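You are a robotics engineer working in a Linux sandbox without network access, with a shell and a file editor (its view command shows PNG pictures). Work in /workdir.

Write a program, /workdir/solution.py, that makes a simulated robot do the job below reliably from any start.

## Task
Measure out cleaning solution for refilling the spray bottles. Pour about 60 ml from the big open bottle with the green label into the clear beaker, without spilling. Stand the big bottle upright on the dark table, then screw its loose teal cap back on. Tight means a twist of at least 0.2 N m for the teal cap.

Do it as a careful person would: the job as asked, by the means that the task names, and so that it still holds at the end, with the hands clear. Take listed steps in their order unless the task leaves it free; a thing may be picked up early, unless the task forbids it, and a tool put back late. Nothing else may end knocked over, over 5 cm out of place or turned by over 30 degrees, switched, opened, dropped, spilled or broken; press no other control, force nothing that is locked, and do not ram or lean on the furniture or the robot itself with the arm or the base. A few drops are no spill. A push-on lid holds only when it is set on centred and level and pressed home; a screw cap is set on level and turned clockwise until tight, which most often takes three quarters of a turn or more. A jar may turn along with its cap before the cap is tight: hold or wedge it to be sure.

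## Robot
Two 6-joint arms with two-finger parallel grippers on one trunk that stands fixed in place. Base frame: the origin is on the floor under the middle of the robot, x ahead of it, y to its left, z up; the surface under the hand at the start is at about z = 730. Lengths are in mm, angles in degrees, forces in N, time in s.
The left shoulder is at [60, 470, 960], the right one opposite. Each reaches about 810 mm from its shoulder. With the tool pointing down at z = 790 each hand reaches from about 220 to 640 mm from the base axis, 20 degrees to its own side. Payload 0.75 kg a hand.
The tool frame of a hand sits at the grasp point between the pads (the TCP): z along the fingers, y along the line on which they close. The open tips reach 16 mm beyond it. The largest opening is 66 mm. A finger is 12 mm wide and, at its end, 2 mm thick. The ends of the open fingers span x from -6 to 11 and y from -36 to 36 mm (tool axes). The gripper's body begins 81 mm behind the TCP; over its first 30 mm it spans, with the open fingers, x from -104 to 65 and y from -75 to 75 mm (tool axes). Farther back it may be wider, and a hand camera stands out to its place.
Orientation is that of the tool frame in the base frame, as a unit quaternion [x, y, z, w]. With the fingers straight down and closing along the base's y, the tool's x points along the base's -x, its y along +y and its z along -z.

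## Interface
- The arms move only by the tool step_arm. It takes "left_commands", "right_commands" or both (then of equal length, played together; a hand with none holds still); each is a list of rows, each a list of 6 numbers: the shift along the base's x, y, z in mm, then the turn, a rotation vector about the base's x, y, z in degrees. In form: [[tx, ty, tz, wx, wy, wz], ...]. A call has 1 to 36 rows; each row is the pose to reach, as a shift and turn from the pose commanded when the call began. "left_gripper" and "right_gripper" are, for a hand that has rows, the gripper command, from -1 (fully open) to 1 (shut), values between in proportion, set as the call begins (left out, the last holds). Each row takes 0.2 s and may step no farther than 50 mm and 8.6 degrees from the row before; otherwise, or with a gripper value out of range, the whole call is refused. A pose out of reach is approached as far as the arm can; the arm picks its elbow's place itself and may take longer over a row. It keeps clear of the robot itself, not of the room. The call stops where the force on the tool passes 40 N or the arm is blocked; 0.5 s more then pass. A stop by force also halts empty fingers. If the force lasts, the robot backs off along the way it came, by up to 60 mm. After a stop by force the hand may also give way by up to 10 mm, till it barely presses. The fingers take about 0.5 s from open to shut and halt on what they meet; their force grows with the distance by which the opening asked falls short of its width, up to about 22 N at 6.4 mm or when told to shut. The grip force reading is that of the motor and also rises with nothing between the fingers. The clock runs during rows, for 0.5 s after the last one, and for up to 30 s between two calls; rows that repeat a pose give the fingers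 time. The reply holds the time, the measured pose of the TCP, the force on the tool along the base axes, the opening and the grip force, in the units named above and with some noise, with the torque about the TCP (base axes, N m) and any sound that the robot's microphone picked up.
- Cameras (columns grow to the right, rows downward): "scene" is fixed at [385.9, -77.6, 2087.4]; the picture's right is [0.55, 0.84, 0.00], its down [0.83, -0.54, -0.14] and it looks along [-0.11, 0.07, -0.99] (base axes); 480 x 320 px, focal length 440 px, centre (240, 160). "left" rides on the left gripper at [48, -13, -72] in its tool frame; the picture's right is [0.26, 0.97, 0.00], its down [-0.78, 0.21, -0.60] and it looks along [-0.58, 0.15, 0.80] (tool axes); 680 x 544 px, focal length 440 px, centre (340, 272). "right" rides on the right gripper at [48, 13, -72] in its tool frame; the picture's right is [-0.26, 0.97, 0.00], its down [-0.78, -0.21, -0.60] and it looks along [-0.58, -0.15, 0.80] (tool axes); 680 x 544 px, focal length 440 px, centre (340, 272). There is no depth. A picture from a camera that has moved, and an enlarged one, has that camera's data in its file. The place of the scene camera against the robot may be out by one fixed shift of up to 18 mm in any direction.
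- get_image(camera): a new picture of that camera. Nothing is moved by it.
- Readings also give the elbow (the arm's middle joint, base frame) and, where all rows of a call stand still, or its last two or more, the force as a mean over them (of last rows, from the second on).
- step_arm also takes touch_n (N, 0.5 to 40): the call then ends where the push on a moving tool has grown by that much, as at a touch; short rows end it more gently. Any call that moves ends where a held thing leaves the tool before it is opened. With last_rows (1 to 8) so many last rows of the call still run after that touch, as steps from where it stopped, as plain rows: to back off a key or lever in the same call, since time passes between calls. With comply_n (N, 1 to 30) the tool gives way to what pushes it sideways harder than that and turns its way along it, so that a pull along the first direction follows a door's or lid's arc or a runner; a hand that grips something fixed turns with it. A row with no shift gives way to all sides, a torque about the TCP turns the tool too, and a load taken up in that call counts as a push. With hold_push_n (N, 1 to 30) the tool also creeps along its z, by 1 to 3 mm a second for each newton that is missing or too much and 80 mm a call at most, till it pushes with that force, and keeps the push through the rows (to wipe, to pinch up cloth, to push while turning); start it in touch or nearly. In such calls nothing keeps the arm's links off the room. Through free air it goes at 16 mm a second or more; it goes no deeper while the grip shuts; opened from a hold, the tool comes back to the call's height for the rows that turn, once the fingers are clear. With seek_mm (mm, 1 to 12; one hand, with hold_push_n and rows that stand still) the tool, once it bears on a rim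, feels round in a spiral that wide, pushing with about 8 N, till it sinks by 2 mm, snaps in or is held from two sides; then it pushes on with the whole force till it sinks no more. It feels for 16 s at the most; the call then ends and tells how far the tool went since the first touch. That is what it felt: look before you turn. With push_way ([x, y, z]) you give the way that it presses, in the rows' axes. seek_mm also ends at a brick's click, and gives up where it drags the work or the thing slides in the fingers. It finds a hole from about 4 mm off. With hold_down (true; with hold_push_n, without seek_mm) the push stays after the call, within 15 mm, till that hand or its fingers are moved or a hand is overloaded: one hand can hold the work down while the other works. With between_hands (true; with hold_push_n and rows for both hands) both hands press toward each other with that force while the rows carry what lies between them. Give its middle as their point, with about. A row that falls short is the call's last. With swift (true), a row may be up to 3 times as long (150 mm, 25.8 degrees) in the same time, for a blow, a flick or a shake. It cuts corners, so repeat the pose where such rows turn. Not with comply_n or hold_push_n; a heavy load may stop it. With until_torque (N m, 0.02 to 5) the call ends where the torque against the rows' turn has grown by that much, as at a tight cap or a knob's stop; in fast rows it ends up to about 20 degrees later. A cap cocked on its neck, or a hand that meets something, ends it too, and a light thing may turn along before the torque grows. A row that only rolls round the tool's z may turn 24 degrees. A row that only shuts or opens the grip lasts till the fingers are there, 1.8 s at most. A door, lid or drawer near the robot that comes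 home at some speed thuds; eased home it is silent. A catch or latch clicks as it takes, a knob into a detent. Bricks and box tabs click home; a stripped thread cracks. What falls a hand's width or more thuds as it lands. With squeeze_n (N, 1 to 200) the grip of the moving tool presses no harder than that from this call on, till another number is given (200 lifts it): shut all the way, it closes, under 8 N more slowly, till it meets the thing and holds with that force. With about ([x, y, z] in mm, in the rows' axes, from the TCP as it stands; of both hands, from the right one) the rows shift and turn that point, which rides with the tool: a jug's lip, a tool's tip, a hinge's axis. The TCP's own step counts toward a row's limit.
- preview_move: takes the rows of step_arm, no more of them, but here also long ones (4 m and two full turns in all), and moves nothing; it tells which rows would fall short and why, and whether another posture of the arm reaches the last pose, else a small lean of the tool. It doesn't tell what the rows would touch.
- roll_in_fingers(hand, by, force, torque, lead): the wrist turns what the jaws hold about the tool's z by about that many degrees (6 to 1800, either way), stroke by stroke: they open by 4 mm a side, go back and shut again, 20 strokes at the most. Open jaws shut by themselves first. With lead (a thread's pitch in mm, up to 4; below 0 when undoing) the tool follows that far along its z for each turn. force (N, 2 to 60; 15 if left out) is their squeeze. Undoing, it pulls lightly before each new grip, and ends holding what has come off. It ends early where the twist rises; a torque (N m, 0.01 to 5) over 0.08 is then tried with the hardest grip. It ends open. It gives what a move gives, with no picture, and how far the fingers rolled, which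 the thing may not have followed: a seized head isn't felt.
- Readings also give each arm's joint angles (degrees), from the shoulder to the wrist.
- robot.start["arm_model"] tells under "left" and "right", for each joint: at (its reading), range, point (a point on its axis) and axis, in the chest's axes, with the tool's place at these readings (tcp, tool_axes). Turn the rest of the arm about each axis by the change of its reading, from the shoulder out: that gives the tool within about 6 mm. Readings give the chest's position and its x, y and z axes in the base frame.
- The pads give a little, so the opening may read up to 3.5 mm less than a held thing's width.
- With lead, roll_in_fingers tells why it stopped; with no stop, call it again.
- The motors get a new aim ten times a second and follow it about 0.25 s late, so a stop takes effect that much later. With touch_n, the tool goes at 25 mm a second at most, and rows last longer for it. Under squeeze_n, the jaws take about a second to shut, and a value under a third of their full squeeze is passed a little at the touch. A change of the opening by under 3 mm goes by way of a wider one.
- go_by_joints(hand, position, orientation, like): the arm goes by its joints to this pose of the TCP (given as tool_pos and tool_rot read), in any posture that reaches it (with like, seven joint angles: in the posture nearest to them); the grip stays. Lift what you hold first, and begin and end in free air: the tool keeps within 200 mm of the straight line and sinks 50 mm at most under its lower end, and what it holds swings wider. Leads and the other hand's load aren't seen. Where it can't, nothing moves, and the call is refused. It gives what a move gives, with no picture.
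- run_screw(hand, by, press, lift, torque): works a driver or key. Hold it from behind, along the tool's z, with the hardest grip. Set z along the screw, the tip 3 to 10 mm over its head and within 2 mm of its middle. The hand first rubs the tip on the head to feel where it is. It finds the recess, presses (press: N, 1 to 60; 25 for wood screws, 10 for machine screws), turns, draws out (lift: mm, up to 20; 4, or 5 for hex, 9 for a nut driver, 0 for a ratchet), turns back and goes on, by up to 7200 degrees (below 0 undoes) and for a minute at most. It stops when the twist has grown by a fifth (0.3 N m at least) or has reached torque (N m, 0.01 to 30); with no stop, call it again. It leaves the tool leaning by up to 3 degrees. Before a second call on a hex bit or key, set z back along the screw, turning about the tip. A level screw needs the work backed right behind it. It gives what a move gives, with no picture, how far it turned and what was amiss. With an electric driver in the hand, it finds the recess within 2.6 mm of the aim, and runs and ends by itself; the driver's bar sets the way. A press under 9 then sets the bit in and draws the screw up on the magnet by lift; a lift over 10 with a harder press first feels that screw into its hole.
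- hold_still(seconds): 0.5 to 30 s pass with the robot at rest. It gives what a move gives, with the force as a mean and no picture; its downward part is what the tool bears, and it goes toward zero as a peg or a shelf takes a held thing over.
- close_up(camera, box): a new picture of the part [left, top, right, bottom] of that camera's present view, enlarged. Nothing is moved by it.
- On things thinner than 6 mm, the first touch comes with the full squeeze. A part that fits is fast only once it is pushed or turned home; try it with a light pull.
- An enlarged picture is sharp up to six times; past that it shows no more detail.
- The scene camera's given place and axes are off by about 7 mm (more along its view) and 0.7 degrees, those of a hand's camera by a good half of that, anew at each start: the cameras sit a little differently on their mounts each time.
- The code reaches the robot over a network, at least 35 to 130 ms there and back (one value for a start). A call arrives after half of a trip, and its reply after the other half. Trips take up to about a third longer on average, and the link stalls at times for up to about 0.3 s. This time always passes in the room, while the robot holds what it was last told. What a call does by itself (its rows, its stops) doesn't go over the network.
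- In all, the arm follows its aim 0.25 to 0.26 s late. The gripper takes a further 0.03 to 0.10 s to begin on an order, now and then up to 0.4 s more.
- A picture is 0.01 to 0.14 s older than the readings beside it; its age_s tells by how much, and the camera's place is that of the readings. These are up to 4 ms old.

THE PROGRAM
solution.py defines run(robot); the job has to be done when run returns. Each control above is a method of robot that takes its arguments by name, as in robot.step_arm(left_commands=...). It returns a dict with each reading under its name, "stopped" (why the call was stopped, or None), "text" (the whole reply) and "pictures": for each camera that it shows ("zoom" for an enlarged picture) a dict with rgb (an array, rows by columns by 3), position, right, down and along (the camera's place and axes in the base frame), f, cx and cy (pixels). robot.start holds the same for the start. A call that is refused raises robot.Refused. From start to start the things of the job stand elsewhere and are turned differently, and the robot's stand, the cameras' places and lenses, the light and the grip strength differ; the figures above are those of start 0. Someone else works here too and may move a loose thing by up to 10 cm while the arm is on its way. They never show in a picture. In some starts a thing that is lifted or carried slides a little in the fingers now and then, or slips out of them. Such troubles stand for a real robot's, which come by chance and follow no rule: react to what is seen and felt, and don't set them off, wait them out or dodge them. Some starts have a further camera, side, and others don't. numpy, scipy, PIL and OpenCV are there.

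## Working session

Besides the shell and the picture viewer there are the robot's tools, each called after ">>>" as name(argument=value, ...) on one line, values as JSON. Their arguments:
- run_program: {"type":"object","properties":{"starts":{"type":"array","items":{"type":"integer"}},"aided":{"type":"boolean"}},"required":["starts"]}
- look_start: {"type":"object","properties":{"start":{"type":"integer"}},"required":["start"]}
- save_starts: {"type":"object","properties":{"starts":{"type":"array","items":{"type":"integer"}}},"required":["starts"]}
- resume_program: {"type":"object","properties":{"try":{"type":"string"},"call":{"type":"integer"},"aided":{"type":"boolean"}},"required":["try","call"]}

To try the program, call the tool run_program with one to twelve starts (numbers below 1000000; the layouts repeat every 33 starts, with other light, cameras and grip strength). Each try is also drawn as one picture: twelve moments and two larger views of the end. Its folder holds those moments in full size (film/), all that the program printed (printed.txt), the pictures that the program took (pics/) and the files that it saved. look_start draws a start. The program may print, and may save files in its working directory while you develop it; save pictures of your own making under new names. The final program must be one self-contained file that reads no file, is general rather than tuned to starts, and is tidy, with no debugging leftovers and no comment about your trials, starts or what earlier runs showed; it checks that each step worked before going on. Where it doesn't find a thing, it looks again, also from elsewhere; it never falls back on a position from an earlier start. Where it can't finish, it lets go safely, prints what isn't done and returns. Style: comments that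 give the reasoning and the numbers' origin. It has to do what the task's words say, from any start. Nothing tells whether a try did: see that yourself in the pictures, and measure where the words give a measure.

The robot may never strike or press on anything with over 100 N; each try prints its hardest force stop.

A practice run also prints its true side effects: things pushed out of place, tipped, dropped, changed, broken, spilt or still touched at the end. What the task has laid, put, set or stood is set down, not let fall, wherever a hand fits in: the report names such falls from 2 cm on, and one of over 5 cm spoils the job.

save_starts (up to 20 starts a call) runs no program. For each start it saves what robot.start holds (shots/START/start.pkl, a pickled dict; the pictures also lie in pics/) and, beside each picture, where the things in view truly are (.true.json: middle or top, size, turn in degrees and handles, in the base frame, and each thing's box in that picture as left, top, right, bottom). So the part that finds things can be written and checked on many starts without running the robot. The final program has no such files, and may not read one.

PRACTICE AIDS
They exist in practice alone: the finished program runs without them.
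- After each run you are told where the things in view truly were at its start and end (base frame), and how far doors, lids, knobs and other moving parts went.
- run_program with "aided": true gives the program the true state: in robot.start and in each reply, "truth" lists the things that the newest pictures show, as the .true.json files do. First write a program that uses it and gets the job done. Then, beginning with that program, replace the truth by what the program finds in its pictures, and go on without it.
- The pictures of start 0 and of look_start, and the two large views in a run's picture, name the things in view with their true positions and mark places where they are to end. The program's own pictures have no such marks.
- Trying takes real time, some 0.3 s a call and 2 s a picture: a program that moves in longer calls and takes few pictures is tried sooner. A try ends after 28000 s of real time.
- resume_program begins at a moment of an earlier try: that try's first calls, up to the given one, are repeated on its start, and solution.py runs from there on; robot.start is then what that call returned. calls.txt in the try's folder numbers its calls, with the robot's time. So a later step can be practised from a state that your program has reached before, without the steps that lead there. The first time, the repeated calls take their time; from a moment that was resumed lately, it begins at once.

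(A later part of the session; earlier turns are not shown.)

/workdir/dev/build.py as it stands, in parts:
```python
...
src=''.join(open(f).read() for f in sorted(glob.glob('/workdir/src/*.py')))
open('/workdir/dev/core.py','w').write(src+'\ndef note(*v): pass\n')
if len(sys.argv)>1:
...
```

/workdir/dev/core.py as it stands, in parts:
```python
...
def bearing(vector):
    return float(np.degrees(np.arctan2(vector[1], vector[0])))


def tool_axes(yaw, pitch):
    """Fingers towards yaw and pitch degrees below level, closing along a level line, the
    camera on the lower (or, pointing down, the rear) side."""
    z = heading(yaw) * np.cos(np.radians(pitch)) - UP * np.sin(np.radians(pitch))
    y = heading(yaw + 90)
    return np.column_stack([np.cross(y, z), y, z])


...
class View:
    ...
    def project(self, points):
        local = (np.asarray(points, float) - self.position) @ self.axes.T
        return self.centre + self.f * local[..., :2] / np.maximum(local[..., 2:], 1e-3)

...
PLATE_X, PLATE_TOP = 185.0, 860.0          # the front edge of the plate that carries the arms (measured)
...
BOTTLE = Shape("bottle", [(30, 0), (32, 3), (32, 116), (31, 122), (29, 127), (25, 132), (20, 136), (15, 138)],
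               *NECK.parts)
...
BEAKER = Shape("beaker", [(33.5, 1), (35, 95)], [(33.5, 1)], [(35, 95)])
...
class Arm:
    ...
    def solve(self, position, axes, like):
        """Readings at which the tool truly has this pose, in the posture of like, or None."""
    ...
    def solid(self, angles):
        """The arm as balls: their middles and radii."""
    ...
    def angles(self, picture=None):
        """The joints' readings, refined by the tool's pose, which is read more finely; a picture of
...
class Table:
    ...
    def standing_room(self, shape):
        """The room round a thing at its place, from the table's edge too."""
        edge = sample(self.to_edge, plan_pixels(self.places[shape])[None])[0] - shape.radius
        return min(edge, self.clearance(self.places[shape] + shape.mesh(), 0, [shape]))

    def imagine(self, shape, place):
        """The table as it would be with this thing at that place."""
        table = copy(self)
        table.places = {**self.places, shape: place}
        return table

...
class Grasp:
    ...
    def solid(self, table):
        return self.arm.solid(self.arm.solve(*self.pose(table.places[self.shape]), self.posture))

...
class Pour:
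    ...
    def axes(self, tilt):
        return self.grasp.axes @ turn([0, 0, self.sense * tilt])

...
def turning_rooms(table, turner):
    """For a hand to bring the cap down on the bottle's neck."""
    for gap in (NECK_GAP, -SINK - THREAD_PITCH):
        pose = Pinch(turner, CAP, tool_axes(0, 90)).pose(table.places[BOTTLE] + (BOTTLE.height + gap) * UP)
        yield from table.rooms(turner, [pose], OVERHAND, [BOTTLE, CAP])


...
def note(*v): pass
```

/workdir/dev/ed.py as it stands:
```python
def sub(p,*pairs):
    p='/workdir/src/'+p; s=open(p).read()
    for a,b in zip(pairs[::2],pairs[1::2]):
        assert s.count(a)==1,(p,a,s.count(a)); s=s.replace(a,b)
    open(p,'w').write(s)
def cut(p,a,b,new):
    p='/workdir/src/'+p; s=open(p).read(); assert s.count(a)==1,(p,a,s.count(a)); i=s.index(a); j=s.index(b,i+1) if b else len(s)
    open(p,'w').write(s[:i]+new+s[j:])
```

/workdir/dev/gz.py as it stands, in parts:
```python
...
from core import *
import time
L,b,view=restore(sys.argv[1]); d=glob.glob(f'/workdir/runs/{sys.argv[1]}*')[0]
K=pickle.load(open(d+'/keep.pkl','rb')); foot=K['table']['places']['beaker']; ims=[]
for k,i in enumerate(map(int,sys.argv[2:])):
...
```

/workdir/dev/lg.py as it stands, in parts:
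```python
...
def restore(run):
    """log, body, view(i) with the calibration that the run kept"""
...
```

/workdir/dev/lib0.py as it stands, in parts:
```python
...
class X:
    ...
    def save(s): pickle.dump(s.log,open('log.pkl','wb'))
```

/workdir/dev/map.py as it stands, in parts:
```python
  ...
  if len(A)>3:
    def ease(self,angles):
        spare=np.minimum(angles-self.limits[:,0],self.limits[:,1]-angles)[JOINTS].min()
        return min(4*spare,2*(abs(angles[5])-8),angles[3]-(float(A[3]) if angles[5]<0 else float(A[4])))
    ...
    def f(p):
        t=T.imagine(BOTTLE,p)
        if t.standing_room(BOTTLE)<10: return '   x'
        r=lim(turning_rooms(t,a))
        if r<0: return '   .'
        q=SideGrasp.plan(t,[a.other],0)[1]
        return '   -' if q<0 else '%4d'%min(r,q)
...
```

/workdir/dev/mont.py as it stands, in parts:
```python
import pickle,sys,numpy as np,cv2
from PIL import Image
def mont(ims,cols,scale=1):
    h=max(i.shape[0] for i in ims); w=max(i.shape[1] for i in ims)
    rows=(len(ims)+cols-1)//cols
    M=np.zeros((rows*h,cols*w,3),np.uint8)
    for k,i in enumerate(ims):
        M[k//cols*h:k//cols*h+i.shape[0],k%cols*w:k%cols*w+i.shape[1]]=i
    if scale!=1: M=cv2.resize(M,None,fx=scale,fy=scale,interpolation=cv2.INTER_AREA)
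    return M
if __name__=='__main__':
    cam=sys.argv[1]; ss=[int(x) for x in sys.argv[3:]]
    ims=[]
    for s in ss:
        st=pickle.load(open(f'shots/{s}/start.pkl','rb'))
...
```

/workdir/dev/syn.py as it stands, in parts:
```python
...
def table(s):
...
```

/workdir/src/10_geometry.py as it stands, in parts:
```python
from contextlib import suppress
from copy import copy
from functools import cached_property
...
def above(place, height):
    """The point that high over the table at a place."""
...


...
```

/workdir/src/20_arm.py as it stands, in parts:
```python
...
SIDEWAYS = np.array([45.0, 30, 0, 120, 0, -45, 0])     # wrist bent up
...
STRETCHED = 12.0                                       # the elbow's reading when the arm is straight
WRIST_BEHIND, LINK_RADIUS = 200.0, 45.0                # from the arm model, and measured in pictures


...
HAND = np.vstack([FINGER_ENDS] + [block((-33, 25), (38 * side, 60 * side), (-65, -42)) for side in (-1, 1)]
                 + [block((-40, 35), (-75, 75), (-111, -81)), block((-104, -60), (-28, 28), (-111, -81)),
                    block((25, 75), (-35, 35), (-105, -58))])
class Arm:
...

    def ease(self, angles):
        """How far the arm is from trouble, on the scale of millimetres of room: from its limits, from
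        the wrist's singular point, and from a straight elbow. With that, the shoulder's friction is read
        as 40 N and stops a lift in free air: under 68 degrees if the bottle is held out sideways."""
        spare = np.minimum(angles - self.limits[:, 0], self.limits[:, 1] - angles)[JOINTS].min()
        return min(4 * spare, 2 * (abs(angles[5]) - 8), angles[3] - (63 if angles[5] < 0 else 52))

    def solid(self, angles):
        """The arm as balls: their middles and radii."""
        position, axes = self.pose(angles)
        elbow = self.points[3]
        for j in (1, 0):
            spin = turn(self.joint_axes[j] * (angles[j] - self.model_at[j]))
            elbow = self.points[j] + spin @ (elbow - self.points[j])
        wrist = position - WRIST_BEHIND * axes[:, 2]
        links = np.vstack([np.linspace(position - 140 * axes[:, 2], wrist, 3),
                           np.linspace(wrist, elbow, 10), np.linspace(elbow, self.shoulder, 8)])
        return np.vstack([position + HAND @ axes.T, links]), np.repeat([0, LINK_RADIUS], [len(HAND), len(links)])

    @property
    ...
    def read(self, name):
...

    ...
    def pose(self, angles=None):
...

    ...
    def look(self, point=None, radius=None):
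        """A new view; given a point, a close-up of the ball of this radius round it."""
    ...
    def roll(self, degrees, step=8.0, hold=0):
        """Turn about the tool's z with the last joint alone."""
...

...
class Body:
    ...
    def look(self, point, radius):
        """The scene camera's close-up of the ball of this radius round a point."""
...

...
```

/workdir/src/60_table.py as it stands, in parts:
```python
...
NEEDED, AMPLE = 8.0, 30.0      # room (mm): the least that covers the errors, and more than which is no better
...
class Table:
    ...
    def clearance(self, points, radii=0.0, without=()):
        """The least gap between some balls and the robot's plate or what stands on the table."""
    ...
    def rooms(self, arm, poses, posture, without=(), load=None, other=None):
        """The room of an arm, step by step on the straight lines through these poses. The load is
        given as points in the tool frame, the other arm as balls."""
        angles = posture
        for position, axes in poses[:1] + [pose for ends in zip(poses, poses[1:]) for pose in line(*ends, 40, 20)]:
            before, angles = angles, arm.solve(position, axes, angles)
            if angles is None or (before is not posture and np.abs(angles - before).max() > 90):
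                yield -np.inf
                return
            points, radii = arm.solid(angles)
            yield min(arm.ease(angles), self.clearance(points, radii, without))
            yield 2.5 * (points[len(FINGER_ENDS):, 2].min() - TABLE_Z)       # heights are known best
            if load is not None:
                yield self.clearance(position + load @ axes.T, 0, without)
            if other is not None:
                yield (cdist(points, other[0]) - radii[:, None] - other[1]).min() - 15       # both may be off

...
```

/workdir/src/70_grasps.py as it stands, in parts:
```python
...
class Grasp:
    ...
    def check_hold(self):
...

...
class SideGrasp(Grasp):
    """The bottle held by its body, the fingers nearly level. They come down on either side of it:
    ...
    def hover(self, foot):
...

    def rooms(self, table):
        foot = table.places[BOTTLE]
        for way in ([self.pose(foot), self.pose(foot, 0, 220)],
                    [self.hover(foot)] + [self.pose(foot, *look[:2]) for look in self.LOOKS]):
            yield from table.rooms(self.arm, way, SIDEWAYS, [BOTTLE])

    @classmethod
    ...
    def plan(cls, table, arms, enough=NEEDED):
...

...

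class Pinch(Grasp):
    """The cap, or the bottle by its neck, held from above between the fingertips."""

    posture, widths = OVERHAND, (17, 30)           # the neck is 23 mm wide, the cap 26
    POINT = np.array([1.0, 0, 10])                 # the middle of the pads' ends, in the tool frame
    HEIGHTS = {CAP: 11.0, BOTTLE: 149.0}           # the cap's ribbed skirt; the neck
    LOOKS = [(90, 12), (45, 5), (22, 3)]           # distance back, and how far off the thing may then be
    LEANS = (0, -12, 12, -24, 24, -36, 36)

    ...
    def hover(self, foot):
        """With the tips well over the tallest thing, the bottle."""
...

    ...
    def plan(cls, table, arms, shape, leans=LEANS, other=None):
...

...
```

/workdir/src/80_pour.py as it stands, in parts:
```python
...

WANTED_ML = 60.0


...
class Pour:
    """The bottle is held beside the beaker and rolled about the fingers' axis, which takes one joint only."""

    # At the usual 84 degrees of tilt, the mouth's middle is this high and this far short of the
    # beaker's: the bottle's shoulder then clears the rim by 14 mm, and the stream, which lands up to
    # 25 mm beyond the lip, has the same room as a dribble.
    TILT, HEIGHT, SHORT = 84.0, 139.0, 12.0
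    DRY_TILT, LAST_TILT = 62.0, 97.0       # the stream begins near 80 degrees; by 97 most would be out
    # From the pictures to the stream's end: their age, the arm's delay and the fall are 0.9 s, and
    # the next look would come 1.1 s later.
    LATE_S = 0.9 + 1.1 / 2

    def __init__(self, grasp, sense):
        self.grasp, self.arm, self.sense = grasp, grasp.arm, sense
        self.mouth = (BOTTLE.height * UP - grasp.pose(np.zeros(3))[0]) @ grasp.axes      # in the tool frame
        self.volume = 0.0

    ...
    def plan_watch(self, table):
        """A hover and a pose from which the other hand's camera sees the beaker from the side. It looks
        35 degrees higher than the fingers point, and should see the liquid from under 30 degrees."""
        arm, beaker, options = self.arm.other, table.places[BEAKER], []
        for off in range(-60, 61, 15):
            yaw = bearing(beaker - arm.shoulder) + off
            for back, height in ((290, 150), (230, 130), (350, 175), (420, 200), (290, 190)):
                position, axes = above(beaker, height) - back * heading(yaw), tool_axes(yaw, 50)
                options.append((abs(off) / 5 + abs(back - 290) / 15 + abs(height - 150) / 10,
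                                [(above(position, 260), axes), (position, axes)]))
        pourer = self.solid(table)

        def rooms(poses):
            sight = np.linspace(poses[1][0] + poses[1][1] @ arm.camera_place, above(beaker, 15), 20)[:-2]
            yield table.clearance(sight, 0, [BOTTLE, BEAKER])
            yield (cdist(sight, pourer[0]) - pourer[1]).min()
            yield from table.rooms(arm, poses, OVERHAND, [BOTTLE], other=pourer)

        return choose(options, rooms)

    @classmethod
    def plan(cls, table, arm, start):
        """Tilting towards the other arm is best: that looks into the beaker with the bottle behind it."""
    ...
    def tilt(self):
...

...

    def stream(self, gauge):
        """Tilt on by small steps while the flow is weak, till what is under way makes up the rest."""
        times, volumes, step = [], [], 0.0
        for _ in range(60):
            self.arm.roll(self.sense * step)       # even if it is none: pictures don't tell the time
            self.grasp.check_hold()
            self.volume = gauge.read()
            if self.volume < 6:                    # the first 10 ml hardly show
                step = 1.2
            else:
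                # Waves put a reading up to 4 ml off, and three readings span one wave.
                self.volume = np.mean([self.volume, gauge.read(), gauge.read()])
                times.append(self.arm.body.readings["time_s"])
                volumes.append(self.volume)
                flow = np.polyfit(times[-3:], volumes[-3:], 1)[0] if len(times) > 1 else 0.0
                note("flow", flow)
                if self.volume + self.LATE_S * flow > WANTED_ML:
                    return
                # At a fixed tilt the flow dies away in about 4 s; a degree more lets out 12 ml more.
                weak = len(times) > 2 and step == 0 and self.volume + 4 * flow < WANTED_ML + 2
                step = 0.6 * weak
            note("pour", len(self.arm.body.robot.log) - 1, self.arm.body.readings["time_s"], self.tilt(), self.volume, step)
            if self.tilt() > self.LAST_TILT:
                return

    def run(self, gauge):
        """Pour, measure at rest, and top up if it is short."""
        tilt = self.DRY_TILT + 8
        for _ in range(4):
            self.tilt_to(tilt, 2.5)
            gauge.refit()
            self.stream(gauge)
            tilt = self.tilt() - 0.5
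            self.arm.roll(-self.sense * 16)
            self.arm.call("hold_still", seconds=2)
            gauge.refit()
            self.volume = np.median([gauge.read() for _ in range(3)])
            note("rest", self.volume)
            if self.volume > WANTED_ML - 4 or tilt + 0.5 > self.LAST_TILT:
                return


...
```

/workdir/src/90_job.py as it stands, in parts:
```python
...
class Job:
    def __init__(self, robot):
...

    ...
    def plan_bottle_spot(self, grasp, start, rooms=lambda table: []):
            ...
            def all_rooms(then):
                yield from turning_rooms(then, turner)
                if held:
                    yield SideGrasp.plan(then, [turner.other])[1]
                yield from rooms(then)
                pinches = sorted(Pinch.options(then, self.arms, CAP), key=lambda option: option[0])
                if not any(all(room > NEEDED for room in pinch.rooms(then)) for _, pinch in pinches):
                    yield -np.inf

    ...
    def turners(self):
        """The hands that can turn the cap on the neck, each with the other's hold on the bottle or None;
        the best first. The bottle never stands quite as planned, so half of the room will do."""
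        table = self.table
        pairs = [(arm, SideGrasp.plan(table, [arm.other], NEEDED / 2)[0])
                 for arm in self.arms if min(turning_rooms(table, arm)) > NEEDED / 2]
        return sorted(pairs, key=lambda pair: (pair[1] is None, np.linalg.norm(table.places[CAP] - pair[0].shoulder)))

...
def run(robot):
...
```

>>> resume_program(try="026_start141", call=239)

```text
start 141: the program ran to its end; ended at 232 s after 2 calls; force stops 0; side effects: solution bottle is still touched; solution bottle/cap is still touched; picture: runs/033_start141/film.png
truly, at the start (base frame, mm): solution bottle middle [566.0, -197.0, 808.0], turned 135.0 degrees; lab beaker middle [506.0, 14.0, 777.0], turned -178.0 degrees; dark table top [650.0, 92.0, 730.0], turned 180.0 degrees; flip lid of the solution bottle middle [400.0, -271.0, 750.0], turned to -0.0 degrees (shut 0.0, open 150.0); teal cap middle [400.0, -271.0, 740.0], turned 180.0 degrees; white spray button middle [512.0, -426.0, 839.0], slid to -0.0 (shut 0.0, open 5.0); white spray head middle [512.0, -426.0, 807.0], turned 70.0 degrees
truly, at the end (base frame, mm): solution bottle middle [329.0, -69.0, 808.0], turned 175.0 degrees; lab beaker middle [506.0, 14.0, 777.0], turned -178.0 degrees; dark table top [650.0, 92.0, 730.0], turned 180.0 degrees; flip lid of the solution bottle middle [328.0, -63.0, 953.0], turned to -0.0 degrees (shut 0.0, open 150.0); teal cap middle [328.0, -63.0, 943.0], turned -48.0 degrees; white spray head middle [512.0, -426.0, 807.0], turned 70.0 degrees; white spray button middle [512.0, -426.0, 839.0], slid to -0.0 (shut 0.0, open 5.0); white-topped spray bottle middle [512.0, -426.0, 777.0], turned 70.0 degrees
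truly, parts that move: flip lid of the solution bottle turns from 0 (shut) to 150 (open) degrees: -0 at the start, -0 to -0 on the way, -0 at the end; white spray button slides from 0 (shut) to 5 (open) mm: -0 at the start, -0 to -0 on the way, -0 at the end
```

```bash
cd /workdir && python3 - <<'EOF'
import sys; sys.path.insert(0,'dev')
from lg import *
from core import *
L,b,view=restore('033'); v=view(1); h=b.arms['left']
im=cv2.resize(v.rgb,None,fx=3,fy=3,interpolation=cv2.INTER_CUBIC); im=(255*(im/255.)**0.6).astype(np.uint8)
P,R=h.solid(h.angles())
for p,r in zip(P,R):
    u=(v.project(p)+.5)*3; s=3*v.f/((p-v.position)@v.axes[2])
    cv2.circle(im,tuple(int(x) for x in u),int(max(r*s,2)),(255,0,0) if r else (0,255,0),1)
Image.fromarray(im).save('/tmp/a.png'); print(s)
EOF
```

```text
2.8090738559868935
```

View /tmp/a.png

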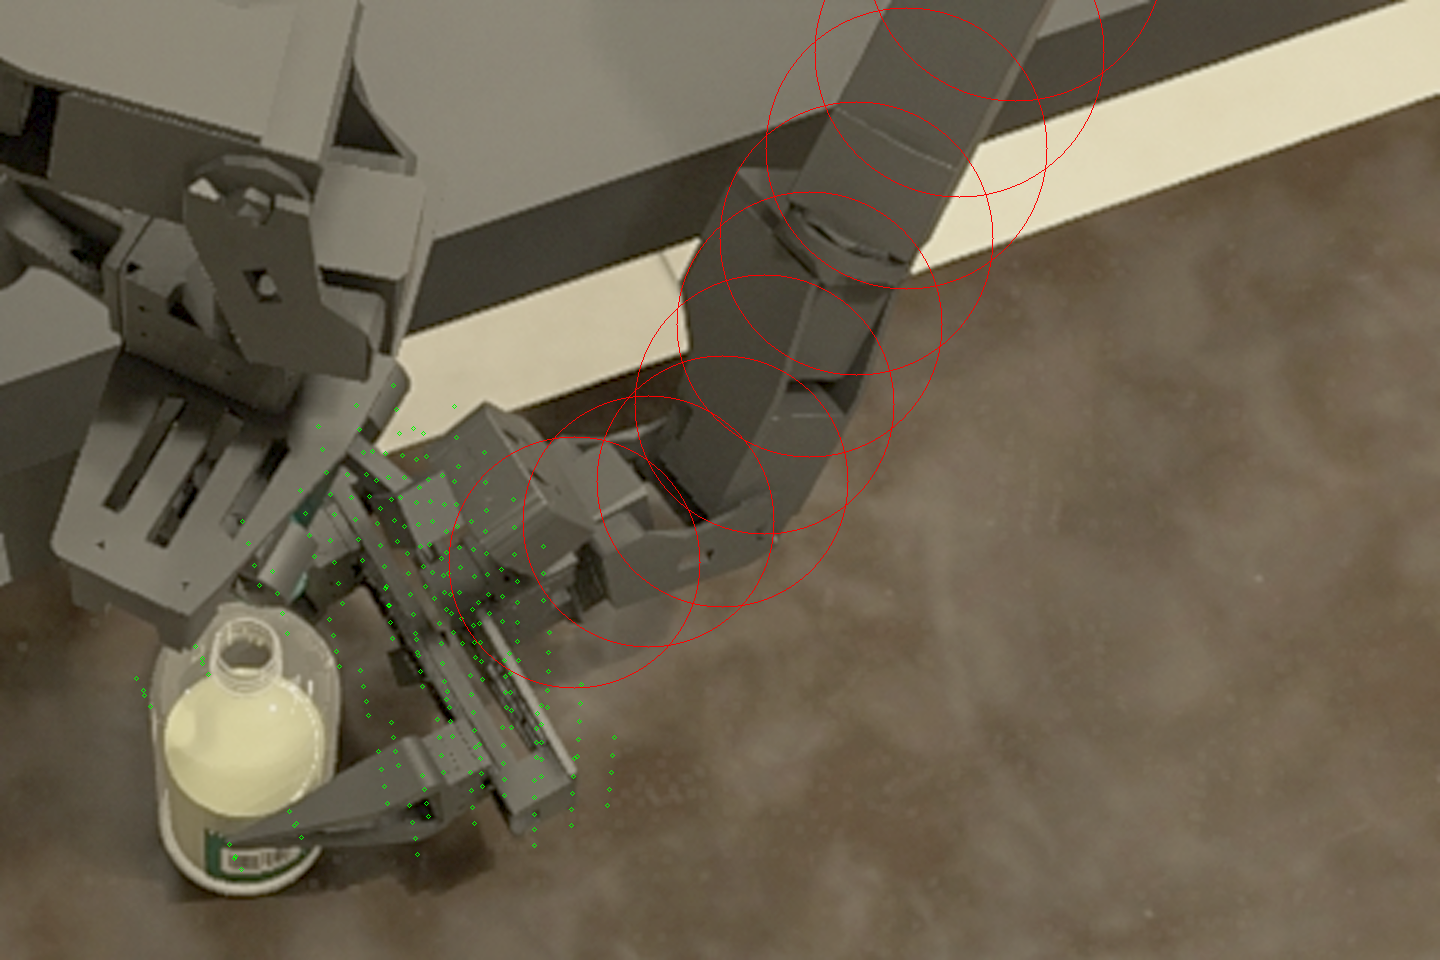

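```bash
cd /workdir
cat > /tmp/e.py <<'EOF'
import sys; sys.path.insert(0,'/workdir/dev')
from ed import *
sub('20_arm.py','''WRIST_BEHIND, LINK_RADIUS = 200.0, 45.0                # from the arm model, and measured in pictures
''','''WRIST_BEHIND = 200.0                                   # from the arm model
WRIST_RADIUS, LINK_RADIUS = 32.0, 45.0                 # measured in pictures
''','''        return np.vstack([position + HAND @ axes.T, links]), np.repeat([0, LINK_RADIUS], [len(HAND), len(links)])
''','''        radii = np.repeat([0, WRIST_RADIUS, LINK_RADIUS], [len(HAND), 5, len(links) - 5])
        return np.vstack([position + HAND @ axes.T, links]), radii
''','def ease(self, angles):','def ease(self, angles, loaded):','(63 if angles[5] < 0 else 52))','(63 if loaded and angles[5] < 0 else 52))')
sub('60_table.py','arm.ease(angles)','arm.ease(angles, load is not None)')
sub('70_grasps.py','''        for way in ([self.pose(foot), self.pose(foot, 0, 220)],
                    [self.hover(foot)] + [self.pose(foot, *look[:2]) for look in self.LOOKS]):
            yield from table.rooms(self.arm, way, SIDEWAYS, [BOTTLE])
''','''        yield from table.rooms(self.arm, [self.pose(foot), self.pose(foot, 0, 220)], SIDEWAYS, [BOTTLE], self.load())
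        looks = [self.hover(foot)] + [self.pose(foot, *look[:2]) for look in self.LOOKS]
        yield from table.rooms(self.arm, looks, SIDEWAYS, [BOTTLE])
''','''class Pinch(Grasp):''','''class Hold(SideGrasp):
    """The same hold on a bottle that stays on the table; unloaded, the arm may stretch farther."""

    def load(self):
        return None


class Pinch(Grasp):''')
sub('90_job.py','yield SideGrasp.plan(then, [turner.other])[1]','yield Hold.plan(then, [turner.other])[1]','SideGrasp.plan(table, [arm.other], NEEDED / 2)','Hold.plan(table, [arm.other], NEEDED / 2)')
# pour
sub('80_pour.py','TILT, HEIGHT, SHORT = 84.0, 139.0, 12.0','TILT, HEIGHT, SHORT = 84.0, 139.0, 6.0')
cut('80_pour.py','    # At the usual 84 degrees','    TILT, HEIGHT','''    # At the usual 84 degrees of tilt, the mouth's middle is this high and this far short of the
    # beaker's. The bottle's shoulder then clears the rim by 12 mm; a full stream passes the rim 18 mm
    # beyond the lip, and a dribble falls up to 25 mm behind it.
''')
cut('80_pour.py','    # From the pictures to the stream','    def __init__(self, grasp, sense)','''    LATE_S = 0.6               # from the pictures to the stream's end: their age, the arm's delay, the fall

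''')
cut('80_pour.py','    def stream(self','    def run(self','''    def stream(self, gauge):
        """Tilt on step by step, till what is under way makes up the rest. Under 3 ml a second the
        liquid clings to the bottle and drips beside the beaker, so the stream is kept stronger: a
        degree lets out 10 ml more, within about 4 s, and a step takes about a second."""
        times, volumes, step = [], [], 0.0
        while self.tilt() < self.LAST_TILT and len(times) < 50:
            self.arm.roll(self.sense * step)       # even if it is none: pictures don't tell the time
            self.grasp.check_hold()
            self.volume = gauge.read()
            if self.volume < 6:                    # the first 10 ml hardly show
                step = 1.5
            else:
                # Waves put a reading up to 4 ml off, and three readings span one wave.
                self.volume = np.mean([self.volume, gauge.read(), gauge.read()])
                times.append(self.arm.body.readings["time_s"])
                volumes.append(self.volume)
                step = 0.0
                if len(times) > 1:
                    flow, volume = np.polyfit(np.array(times[-4:]) - times[-1], volumes[-4:], 1)
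                    wait = (WANTED_ML - volume) / max(flow, 1.0) - self.LATE_S
                    note("flow", flow, volume, wait)
                    if wait < times[-1] - times[-2]:
                        return time.sleep(max(wait, 0.0))
                    step = 0.8 * (flow < 8)
            note("pour", len(self.arm.body.robot.log) - 1, self.arm.body.readings["time_s"], self.tilt(), self.volume, step)

''')
sub('80_pour.py','''            if self.volume > WANTED_ML - 4 or''','''            if self.volume > WANTED_ML - SLACK_ML or''','WANTED_ML = 60.0\n','WANTED_ML, SLACK_ML = 60.0, 6.0       # "about" is taken as within a tenth\n',
'''        while self.tilt() < self.LAST_TILT and len(times) < 50:
''','''        for _ in range(60):
            if self.tilt() > self.LAST_TILT:
                return
''')
sub('10_geometry.py','from contextlib import suppress\n','import time\nfrom contextlib import suppress\n')
sub('80_pour.py','''        pourer = self.solid(table)

        def rooms(poses):
            sight = np.linspace(poses[1][0] + poses[1][1] @ arm.camera_place, above(beaker, 15), 20)[:-2]
            yield table.clearance(sight, 0, [BOTTLE, BEAKER])
            yield (cdist(sight, pourer[0]) - pourer[1]).min()
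''','''        pourer = self.solid(table)
        position, axes = self.pose(beaker, self.DRY_TILT)
        hand, mouth = position + HAND @ axes.T, position + axes @ self.mouth

        def rooms(poses):
            camera = poses[1][0] + poses[1][1] @ arm.camera_place
            sight = np.linspace(camera, above(beaker, 15), 20)[:-2]
            yield table.clearance(sight, 0, [BOTTLE, BEAKER])
            # The points of a solid lie so far apart that a line through it may miss them by 15 mm.
            yield (cdist(sight, pourer[0]) - pourer[1]).min() - 15
            yield cdist(np.linspace(camera, mouth, 20), hand).min() - 15
''')
EOF
python3 /tmp/e.py && python3 dev/build.py full.py && sed -i 's/SideGrasp.plan(t,\[a.other\],0)/Hold.plan(t,[a.other],0)/; s/def ease(self,angles)/def ease(self,angles,loaded)/' dev/map.py && python3 dev/map.py 10 r; (timeout 560 python3 dev/syn.py 0 > /tmp/s0.txt 2>&1 &) ; timeout 560 python3 dev/syn.py 1 > /tmp/s1.txt 2>&1; sleep 20; cat /tmp/s0.txt /tmp/s1.txt | sort -n
```

```text
{'bottle': array([ 301., -118.]), 'cap': array([ 360., -200.]), 'beaker': array([339.,  33.])}
turner r
      160  140  120  100   80   60   40   20    0  -20  -40  -60  -80 -100 -120 -140 -160 -180 -200
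 445    .    .    .    .    .    .    .    .    .    .    .    .    .    .    2    -    -    -    -
 425    .    .    .    .    .    .    .    .    .    .    .    .    .    -    7    6    -    -    -
 405    .    .    .    .    .    x    x    x    x    .    .    .    -    -    0    1    0    x    x
 385    .    .    .    .    x    x    x    x    x    x    .    -    -    -    -    3    x    x    x
 365    .    .    .    x    x    x    x    x    x    x    -    -    -    -    -    3    x    x    2
 345    .    .    .    x    x    x    x    x    x    x    x    -    -    -    -    0    x    x    x
 325    .    .    .    x    x    x    x    x    x    x    x    -    -    -    -    2    x    x    x
 305    .    .    .    x    x    x    x    x    x    x    -    -    -    -    -    1    4    6    8
 285    .    .    .    .    x    x    x    x    x    -    -    -    -    -    -    3    3    2    -
 265    .    .    .    .    .    .    x    x    -    -    -    -    -    -    2    4    0    2    8
 245    x    x    x    x    x    x    x    x    x    x    x    x    x    x    x    x    x    x    x
0 take bot Pr103; put 305,-45 e77; take bot Sl104; POUR l room 23 s1 off 0 q[132, -17, -68]; put 330,-45 e105; take bot Hl102; take cap Pr122 15s
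1 take bot Sl78; POUR l room 15 s1 off 0 q[95, -15, -44]; put 380,-70 e93; take bot Hl93; take cap Pr116 2s
2 take bot Sl82; POUR l room 16 s1 off 0 q[133, -18, -69]; put 330,-45 e105; take cap Pr114; put 300,-245 e106; take bot Hl105; take cap Pr125 8s
3 take bot Sl86; POUR l room 15 s-1 off -60 q[116, -83, -78]; put 280,-145 e80; take cap Pr72; put 350,-270 e129; take bot Hl82; take cap Pr120 67s
4 take bot Sl80; POUR l room 17 s1 off 0 q[99, -15, -47]; put 330,-45 e105; take bot Hl105; take cap Pr122 2s
5 take bot Sl86; POUR l room 23 s1 off 0 q[110, -15, -54]; put 330,-70 e100; take bot Hl96; take cap Pr110 7s
6 take bot Sr125; POUR r room 15 s-1 off 0 q[87, -15, -40]; put 355,-95 e129; take cap Pr115; put 300,-220 e101; take bot Hl91; take cap Pr121 29s
7 take bot Sl89; POUR l room 22 s1 off 0 q[85, -15, -39]; put 280,-20 e112; take bot Hl108; take cap Pr115 5s
8 take bot Sr94; put 255,5 e107; take bot Sl102; POUR l room 25 s1 off 0 q[104, -15, -50]; put 255,5 e110; take bot Hl102; take cap Pr73 33s
9 take bot Sr107; POUR r room 25 s-1 off -10 q[88, 6, -40]; put 330,-70 e127; take bot Hl96; take cap Pr110 8s
11 take bot Sr94; put 330,-95 e124; take bot Sl90; POUR l room 25 s1 off 0 q[106, -15, -51]; put 330,-70 e100; take bot Hl96; take cap Pr97 12s
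13 take bot Sr106; put 330,-70 e122; take bot Sl96; POUR l room 18 s1 off 10 q[81, 7, -36]; put 330,-70 e99; take bot Hl96; take cap Pr80 20s
15 take bot Sl111; POUR l room 22 s1 off -20 q[150, -64, -83]; put 355,145 e107; take cap Pl73; put 425,320 e106; take bot Hr76; take cap Pl110 30s
17 take bot Sl90; POUR l room 25 s1 off 0 q[92, -15, -43]; put 305,-45 e104; take bot Hl100; take cap Pr107 4s
19 take bot Sr114; POUR r room 20 s-1 off -10 q[83, 7, -37]; put 305,-70 e124; take bot Hl99; take cap Pr96 3s
21 take bot Sr114; POUR r room 25 s-1 off 0 q[92, -15, -43]; put 355,-70 e124; take bot Hl80; take cap Pr122 3s
23 take bot Sl90; POUR l room 15 s1 off 10 q[78, 8, -34]; put 330,-70 e99; take bot Hl96; take cap Pr91 5s
25 take bot Sl91; POUR l room 19 s1 off 10 q[82, 7, -37]; put 330,-70 e99; take cap Pr81; put 350,-270 e127; take bot Hl96; take cap Pr120 15s
27 take bot Sr91; POUR r room 13 s-1 off -10 q[76, 8, -33]; put 330,-70 e127; take cap Pr84; put 350,-270 e140; take bot Hl96; take cap Pr120 28s
29 take bot Sr99; put 380,-70 e119; take bot Sl93; POUR l room 25 s1 off 0 q[137, -18, -72]; put 380,-70 e93; take bot Hl93; take cap Pr115 9s
31 take bot Sr123; POUR r room 23 s-1 off -10 q[86, 7, -39]; put 280,-20 e117; take bot Hl108; take cap Pr117 4s
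```

```bash
cd /workdir && pkill -f dev/syn.py; cat > /tmp/t.py <<'EOF'
import sys; sys.path.insert(0,'/workdir/dev'); sys.argv=['x','0']
from syn import *
T=table(10); a=T.body.arms['left']
for p in [(280,-120),(280,-145),(305,-145),(305,-170),(280,-170),(255,-120),(255,-145)]:
    t=T.imagine(BOTTLE,above(p,0)); foot=t.places[BOTTLE]; out=[]
    for off in range(-15,6,3):
        g=Hold(a,BOTTLE,tool_axes(bearing(foot-a.shoulder)+off,8)); r=np.array(list(g.rooms(t)))
        ang=a.solve(*g.pose(foot),SIDEWAYS); P,R=a.solid(ang)
        plate=(np.maximum(P[:,0]-PLATE_X,P[:,2]-PLATE_TOP)-R); bk=np.maximum(np.linalg.norm((P-t.places[BEAKER])[:,:2],axis=1)-35,P[:,2]-825)-R
        out.append(f'{off}: {r.min():.0f}@{r.argmin()} pl{plate.min():.0f} bk{bk.min():.0f}/{"w" if R[bk.argmin()] else "h"}')
    print(p,'turn %.0f stand %.0f'%(min(turning_rooms(t,a.other)),t.standing_room(BOTTLE)),' | '.join(out))
EOF
python3 /tmp/t.py
```

```text
(280, -120) turn 41 stand 42 -15: 3@20 pl10 bk5/h | -12: 1@2 pl5 bk1/h | -9: -3@0 pl-3 bk-1/h | -6: -12@0 pl-12 bk-1/h | -3: -13@0 pl-13 bk-0/h | 0: -18@16 pl-13 bk2/h | 3: -22@18 pl-18 bk6/h
(280, -145) turn 46 stand 42 -15: 5@22 pl9 bk7/w | -12: 3@24 pl6 bk16/w | -9: -1@0 pl-1 bk24/w | -6: -10@0 pl-10 bk23/h | -3: -16@0 pl-16 bk22/h | 0: -18@16 pl-16 bk23/h | 3: -22@18 pl-17 bk24/h
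(305, -145) turn 43 stand 35 -15: -11@0 pl23 bk-11/w | -12: -3@0 pl15 bk-3/w | -9: 5@22 pl8 bk6/w | -6: 7@0 pl7 bk14/w | -3: -2@0 pl-2 bk18/h | 0: -11@0 pl-11 bk16/h | 3: -17@0 pl-17 bk16/h
(305, -170) turn 47 stand 18 -15: -12@0 pl24 bk-12/w | -12: -2@0 pl16 bk-2/w | -9: 7@0 pl7 bk8/w | -6: 4@0 pl4 bk18/w | -3: -1@0 pl-1 bk28/w | 0: -9@0 pl-9 bk38/w | 3: -17@0 pl-17 bk40/h
(280, -170) turn 51 stand 41 -15: 6@0 pl8 bk6/w | -12: 4@24 pl5 bk16/w | -9: 0@0 pl0 bk26/w | -6: -9@0 pl-9 bk36/w | -3: -17@0 pl-17 bk46/w | 0: -19@0 pl-19 bk46/h | 3: -21@16 pl-19 bk46/h
(255, -120) turn 44 stand 17 -15: -11@2 pl-11 bk10/h | -12: -16@2 pl-16 bk9/h | -9: -21@2 pl-21 bk10/h | -6: -26@2 pl-26 bk12/h | -3: -30@2 pl-30 bk15/h | 0: -35@2 pl-35 bk19/h | 3: -39@0 pl-39 bk24/h
(255, -145) turn 49 stand 17 -15: -10@0 pl-10 bk26/w | -12: -15@0 pl-15 bk32/h | -9: -20@0 pl-20 bk31/h | -6: -25@0 pl-25 bk32/h | -3: -29@0 pl-29 bk33/h | 0: -34@0 pl-34 bk35/h | 3: -38@0 pl-38 bk38/h
```

```bash
cd /workdir && wc -l src/*
```

```text
  126 src/10_geometry.py
   48 src/15_things.py
  333 src/20_arm.py
  209 src/30_calibration.py
   39 src/40_survey.py
  126 src/50_finding.py
   55 src/55_outline.py
  128 src/60_table.py
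  223 src/70_grasps.py
  194 src/80_pour.py
  116 src/85_cap.py
  238 src/90_job.py
 1835 total
```

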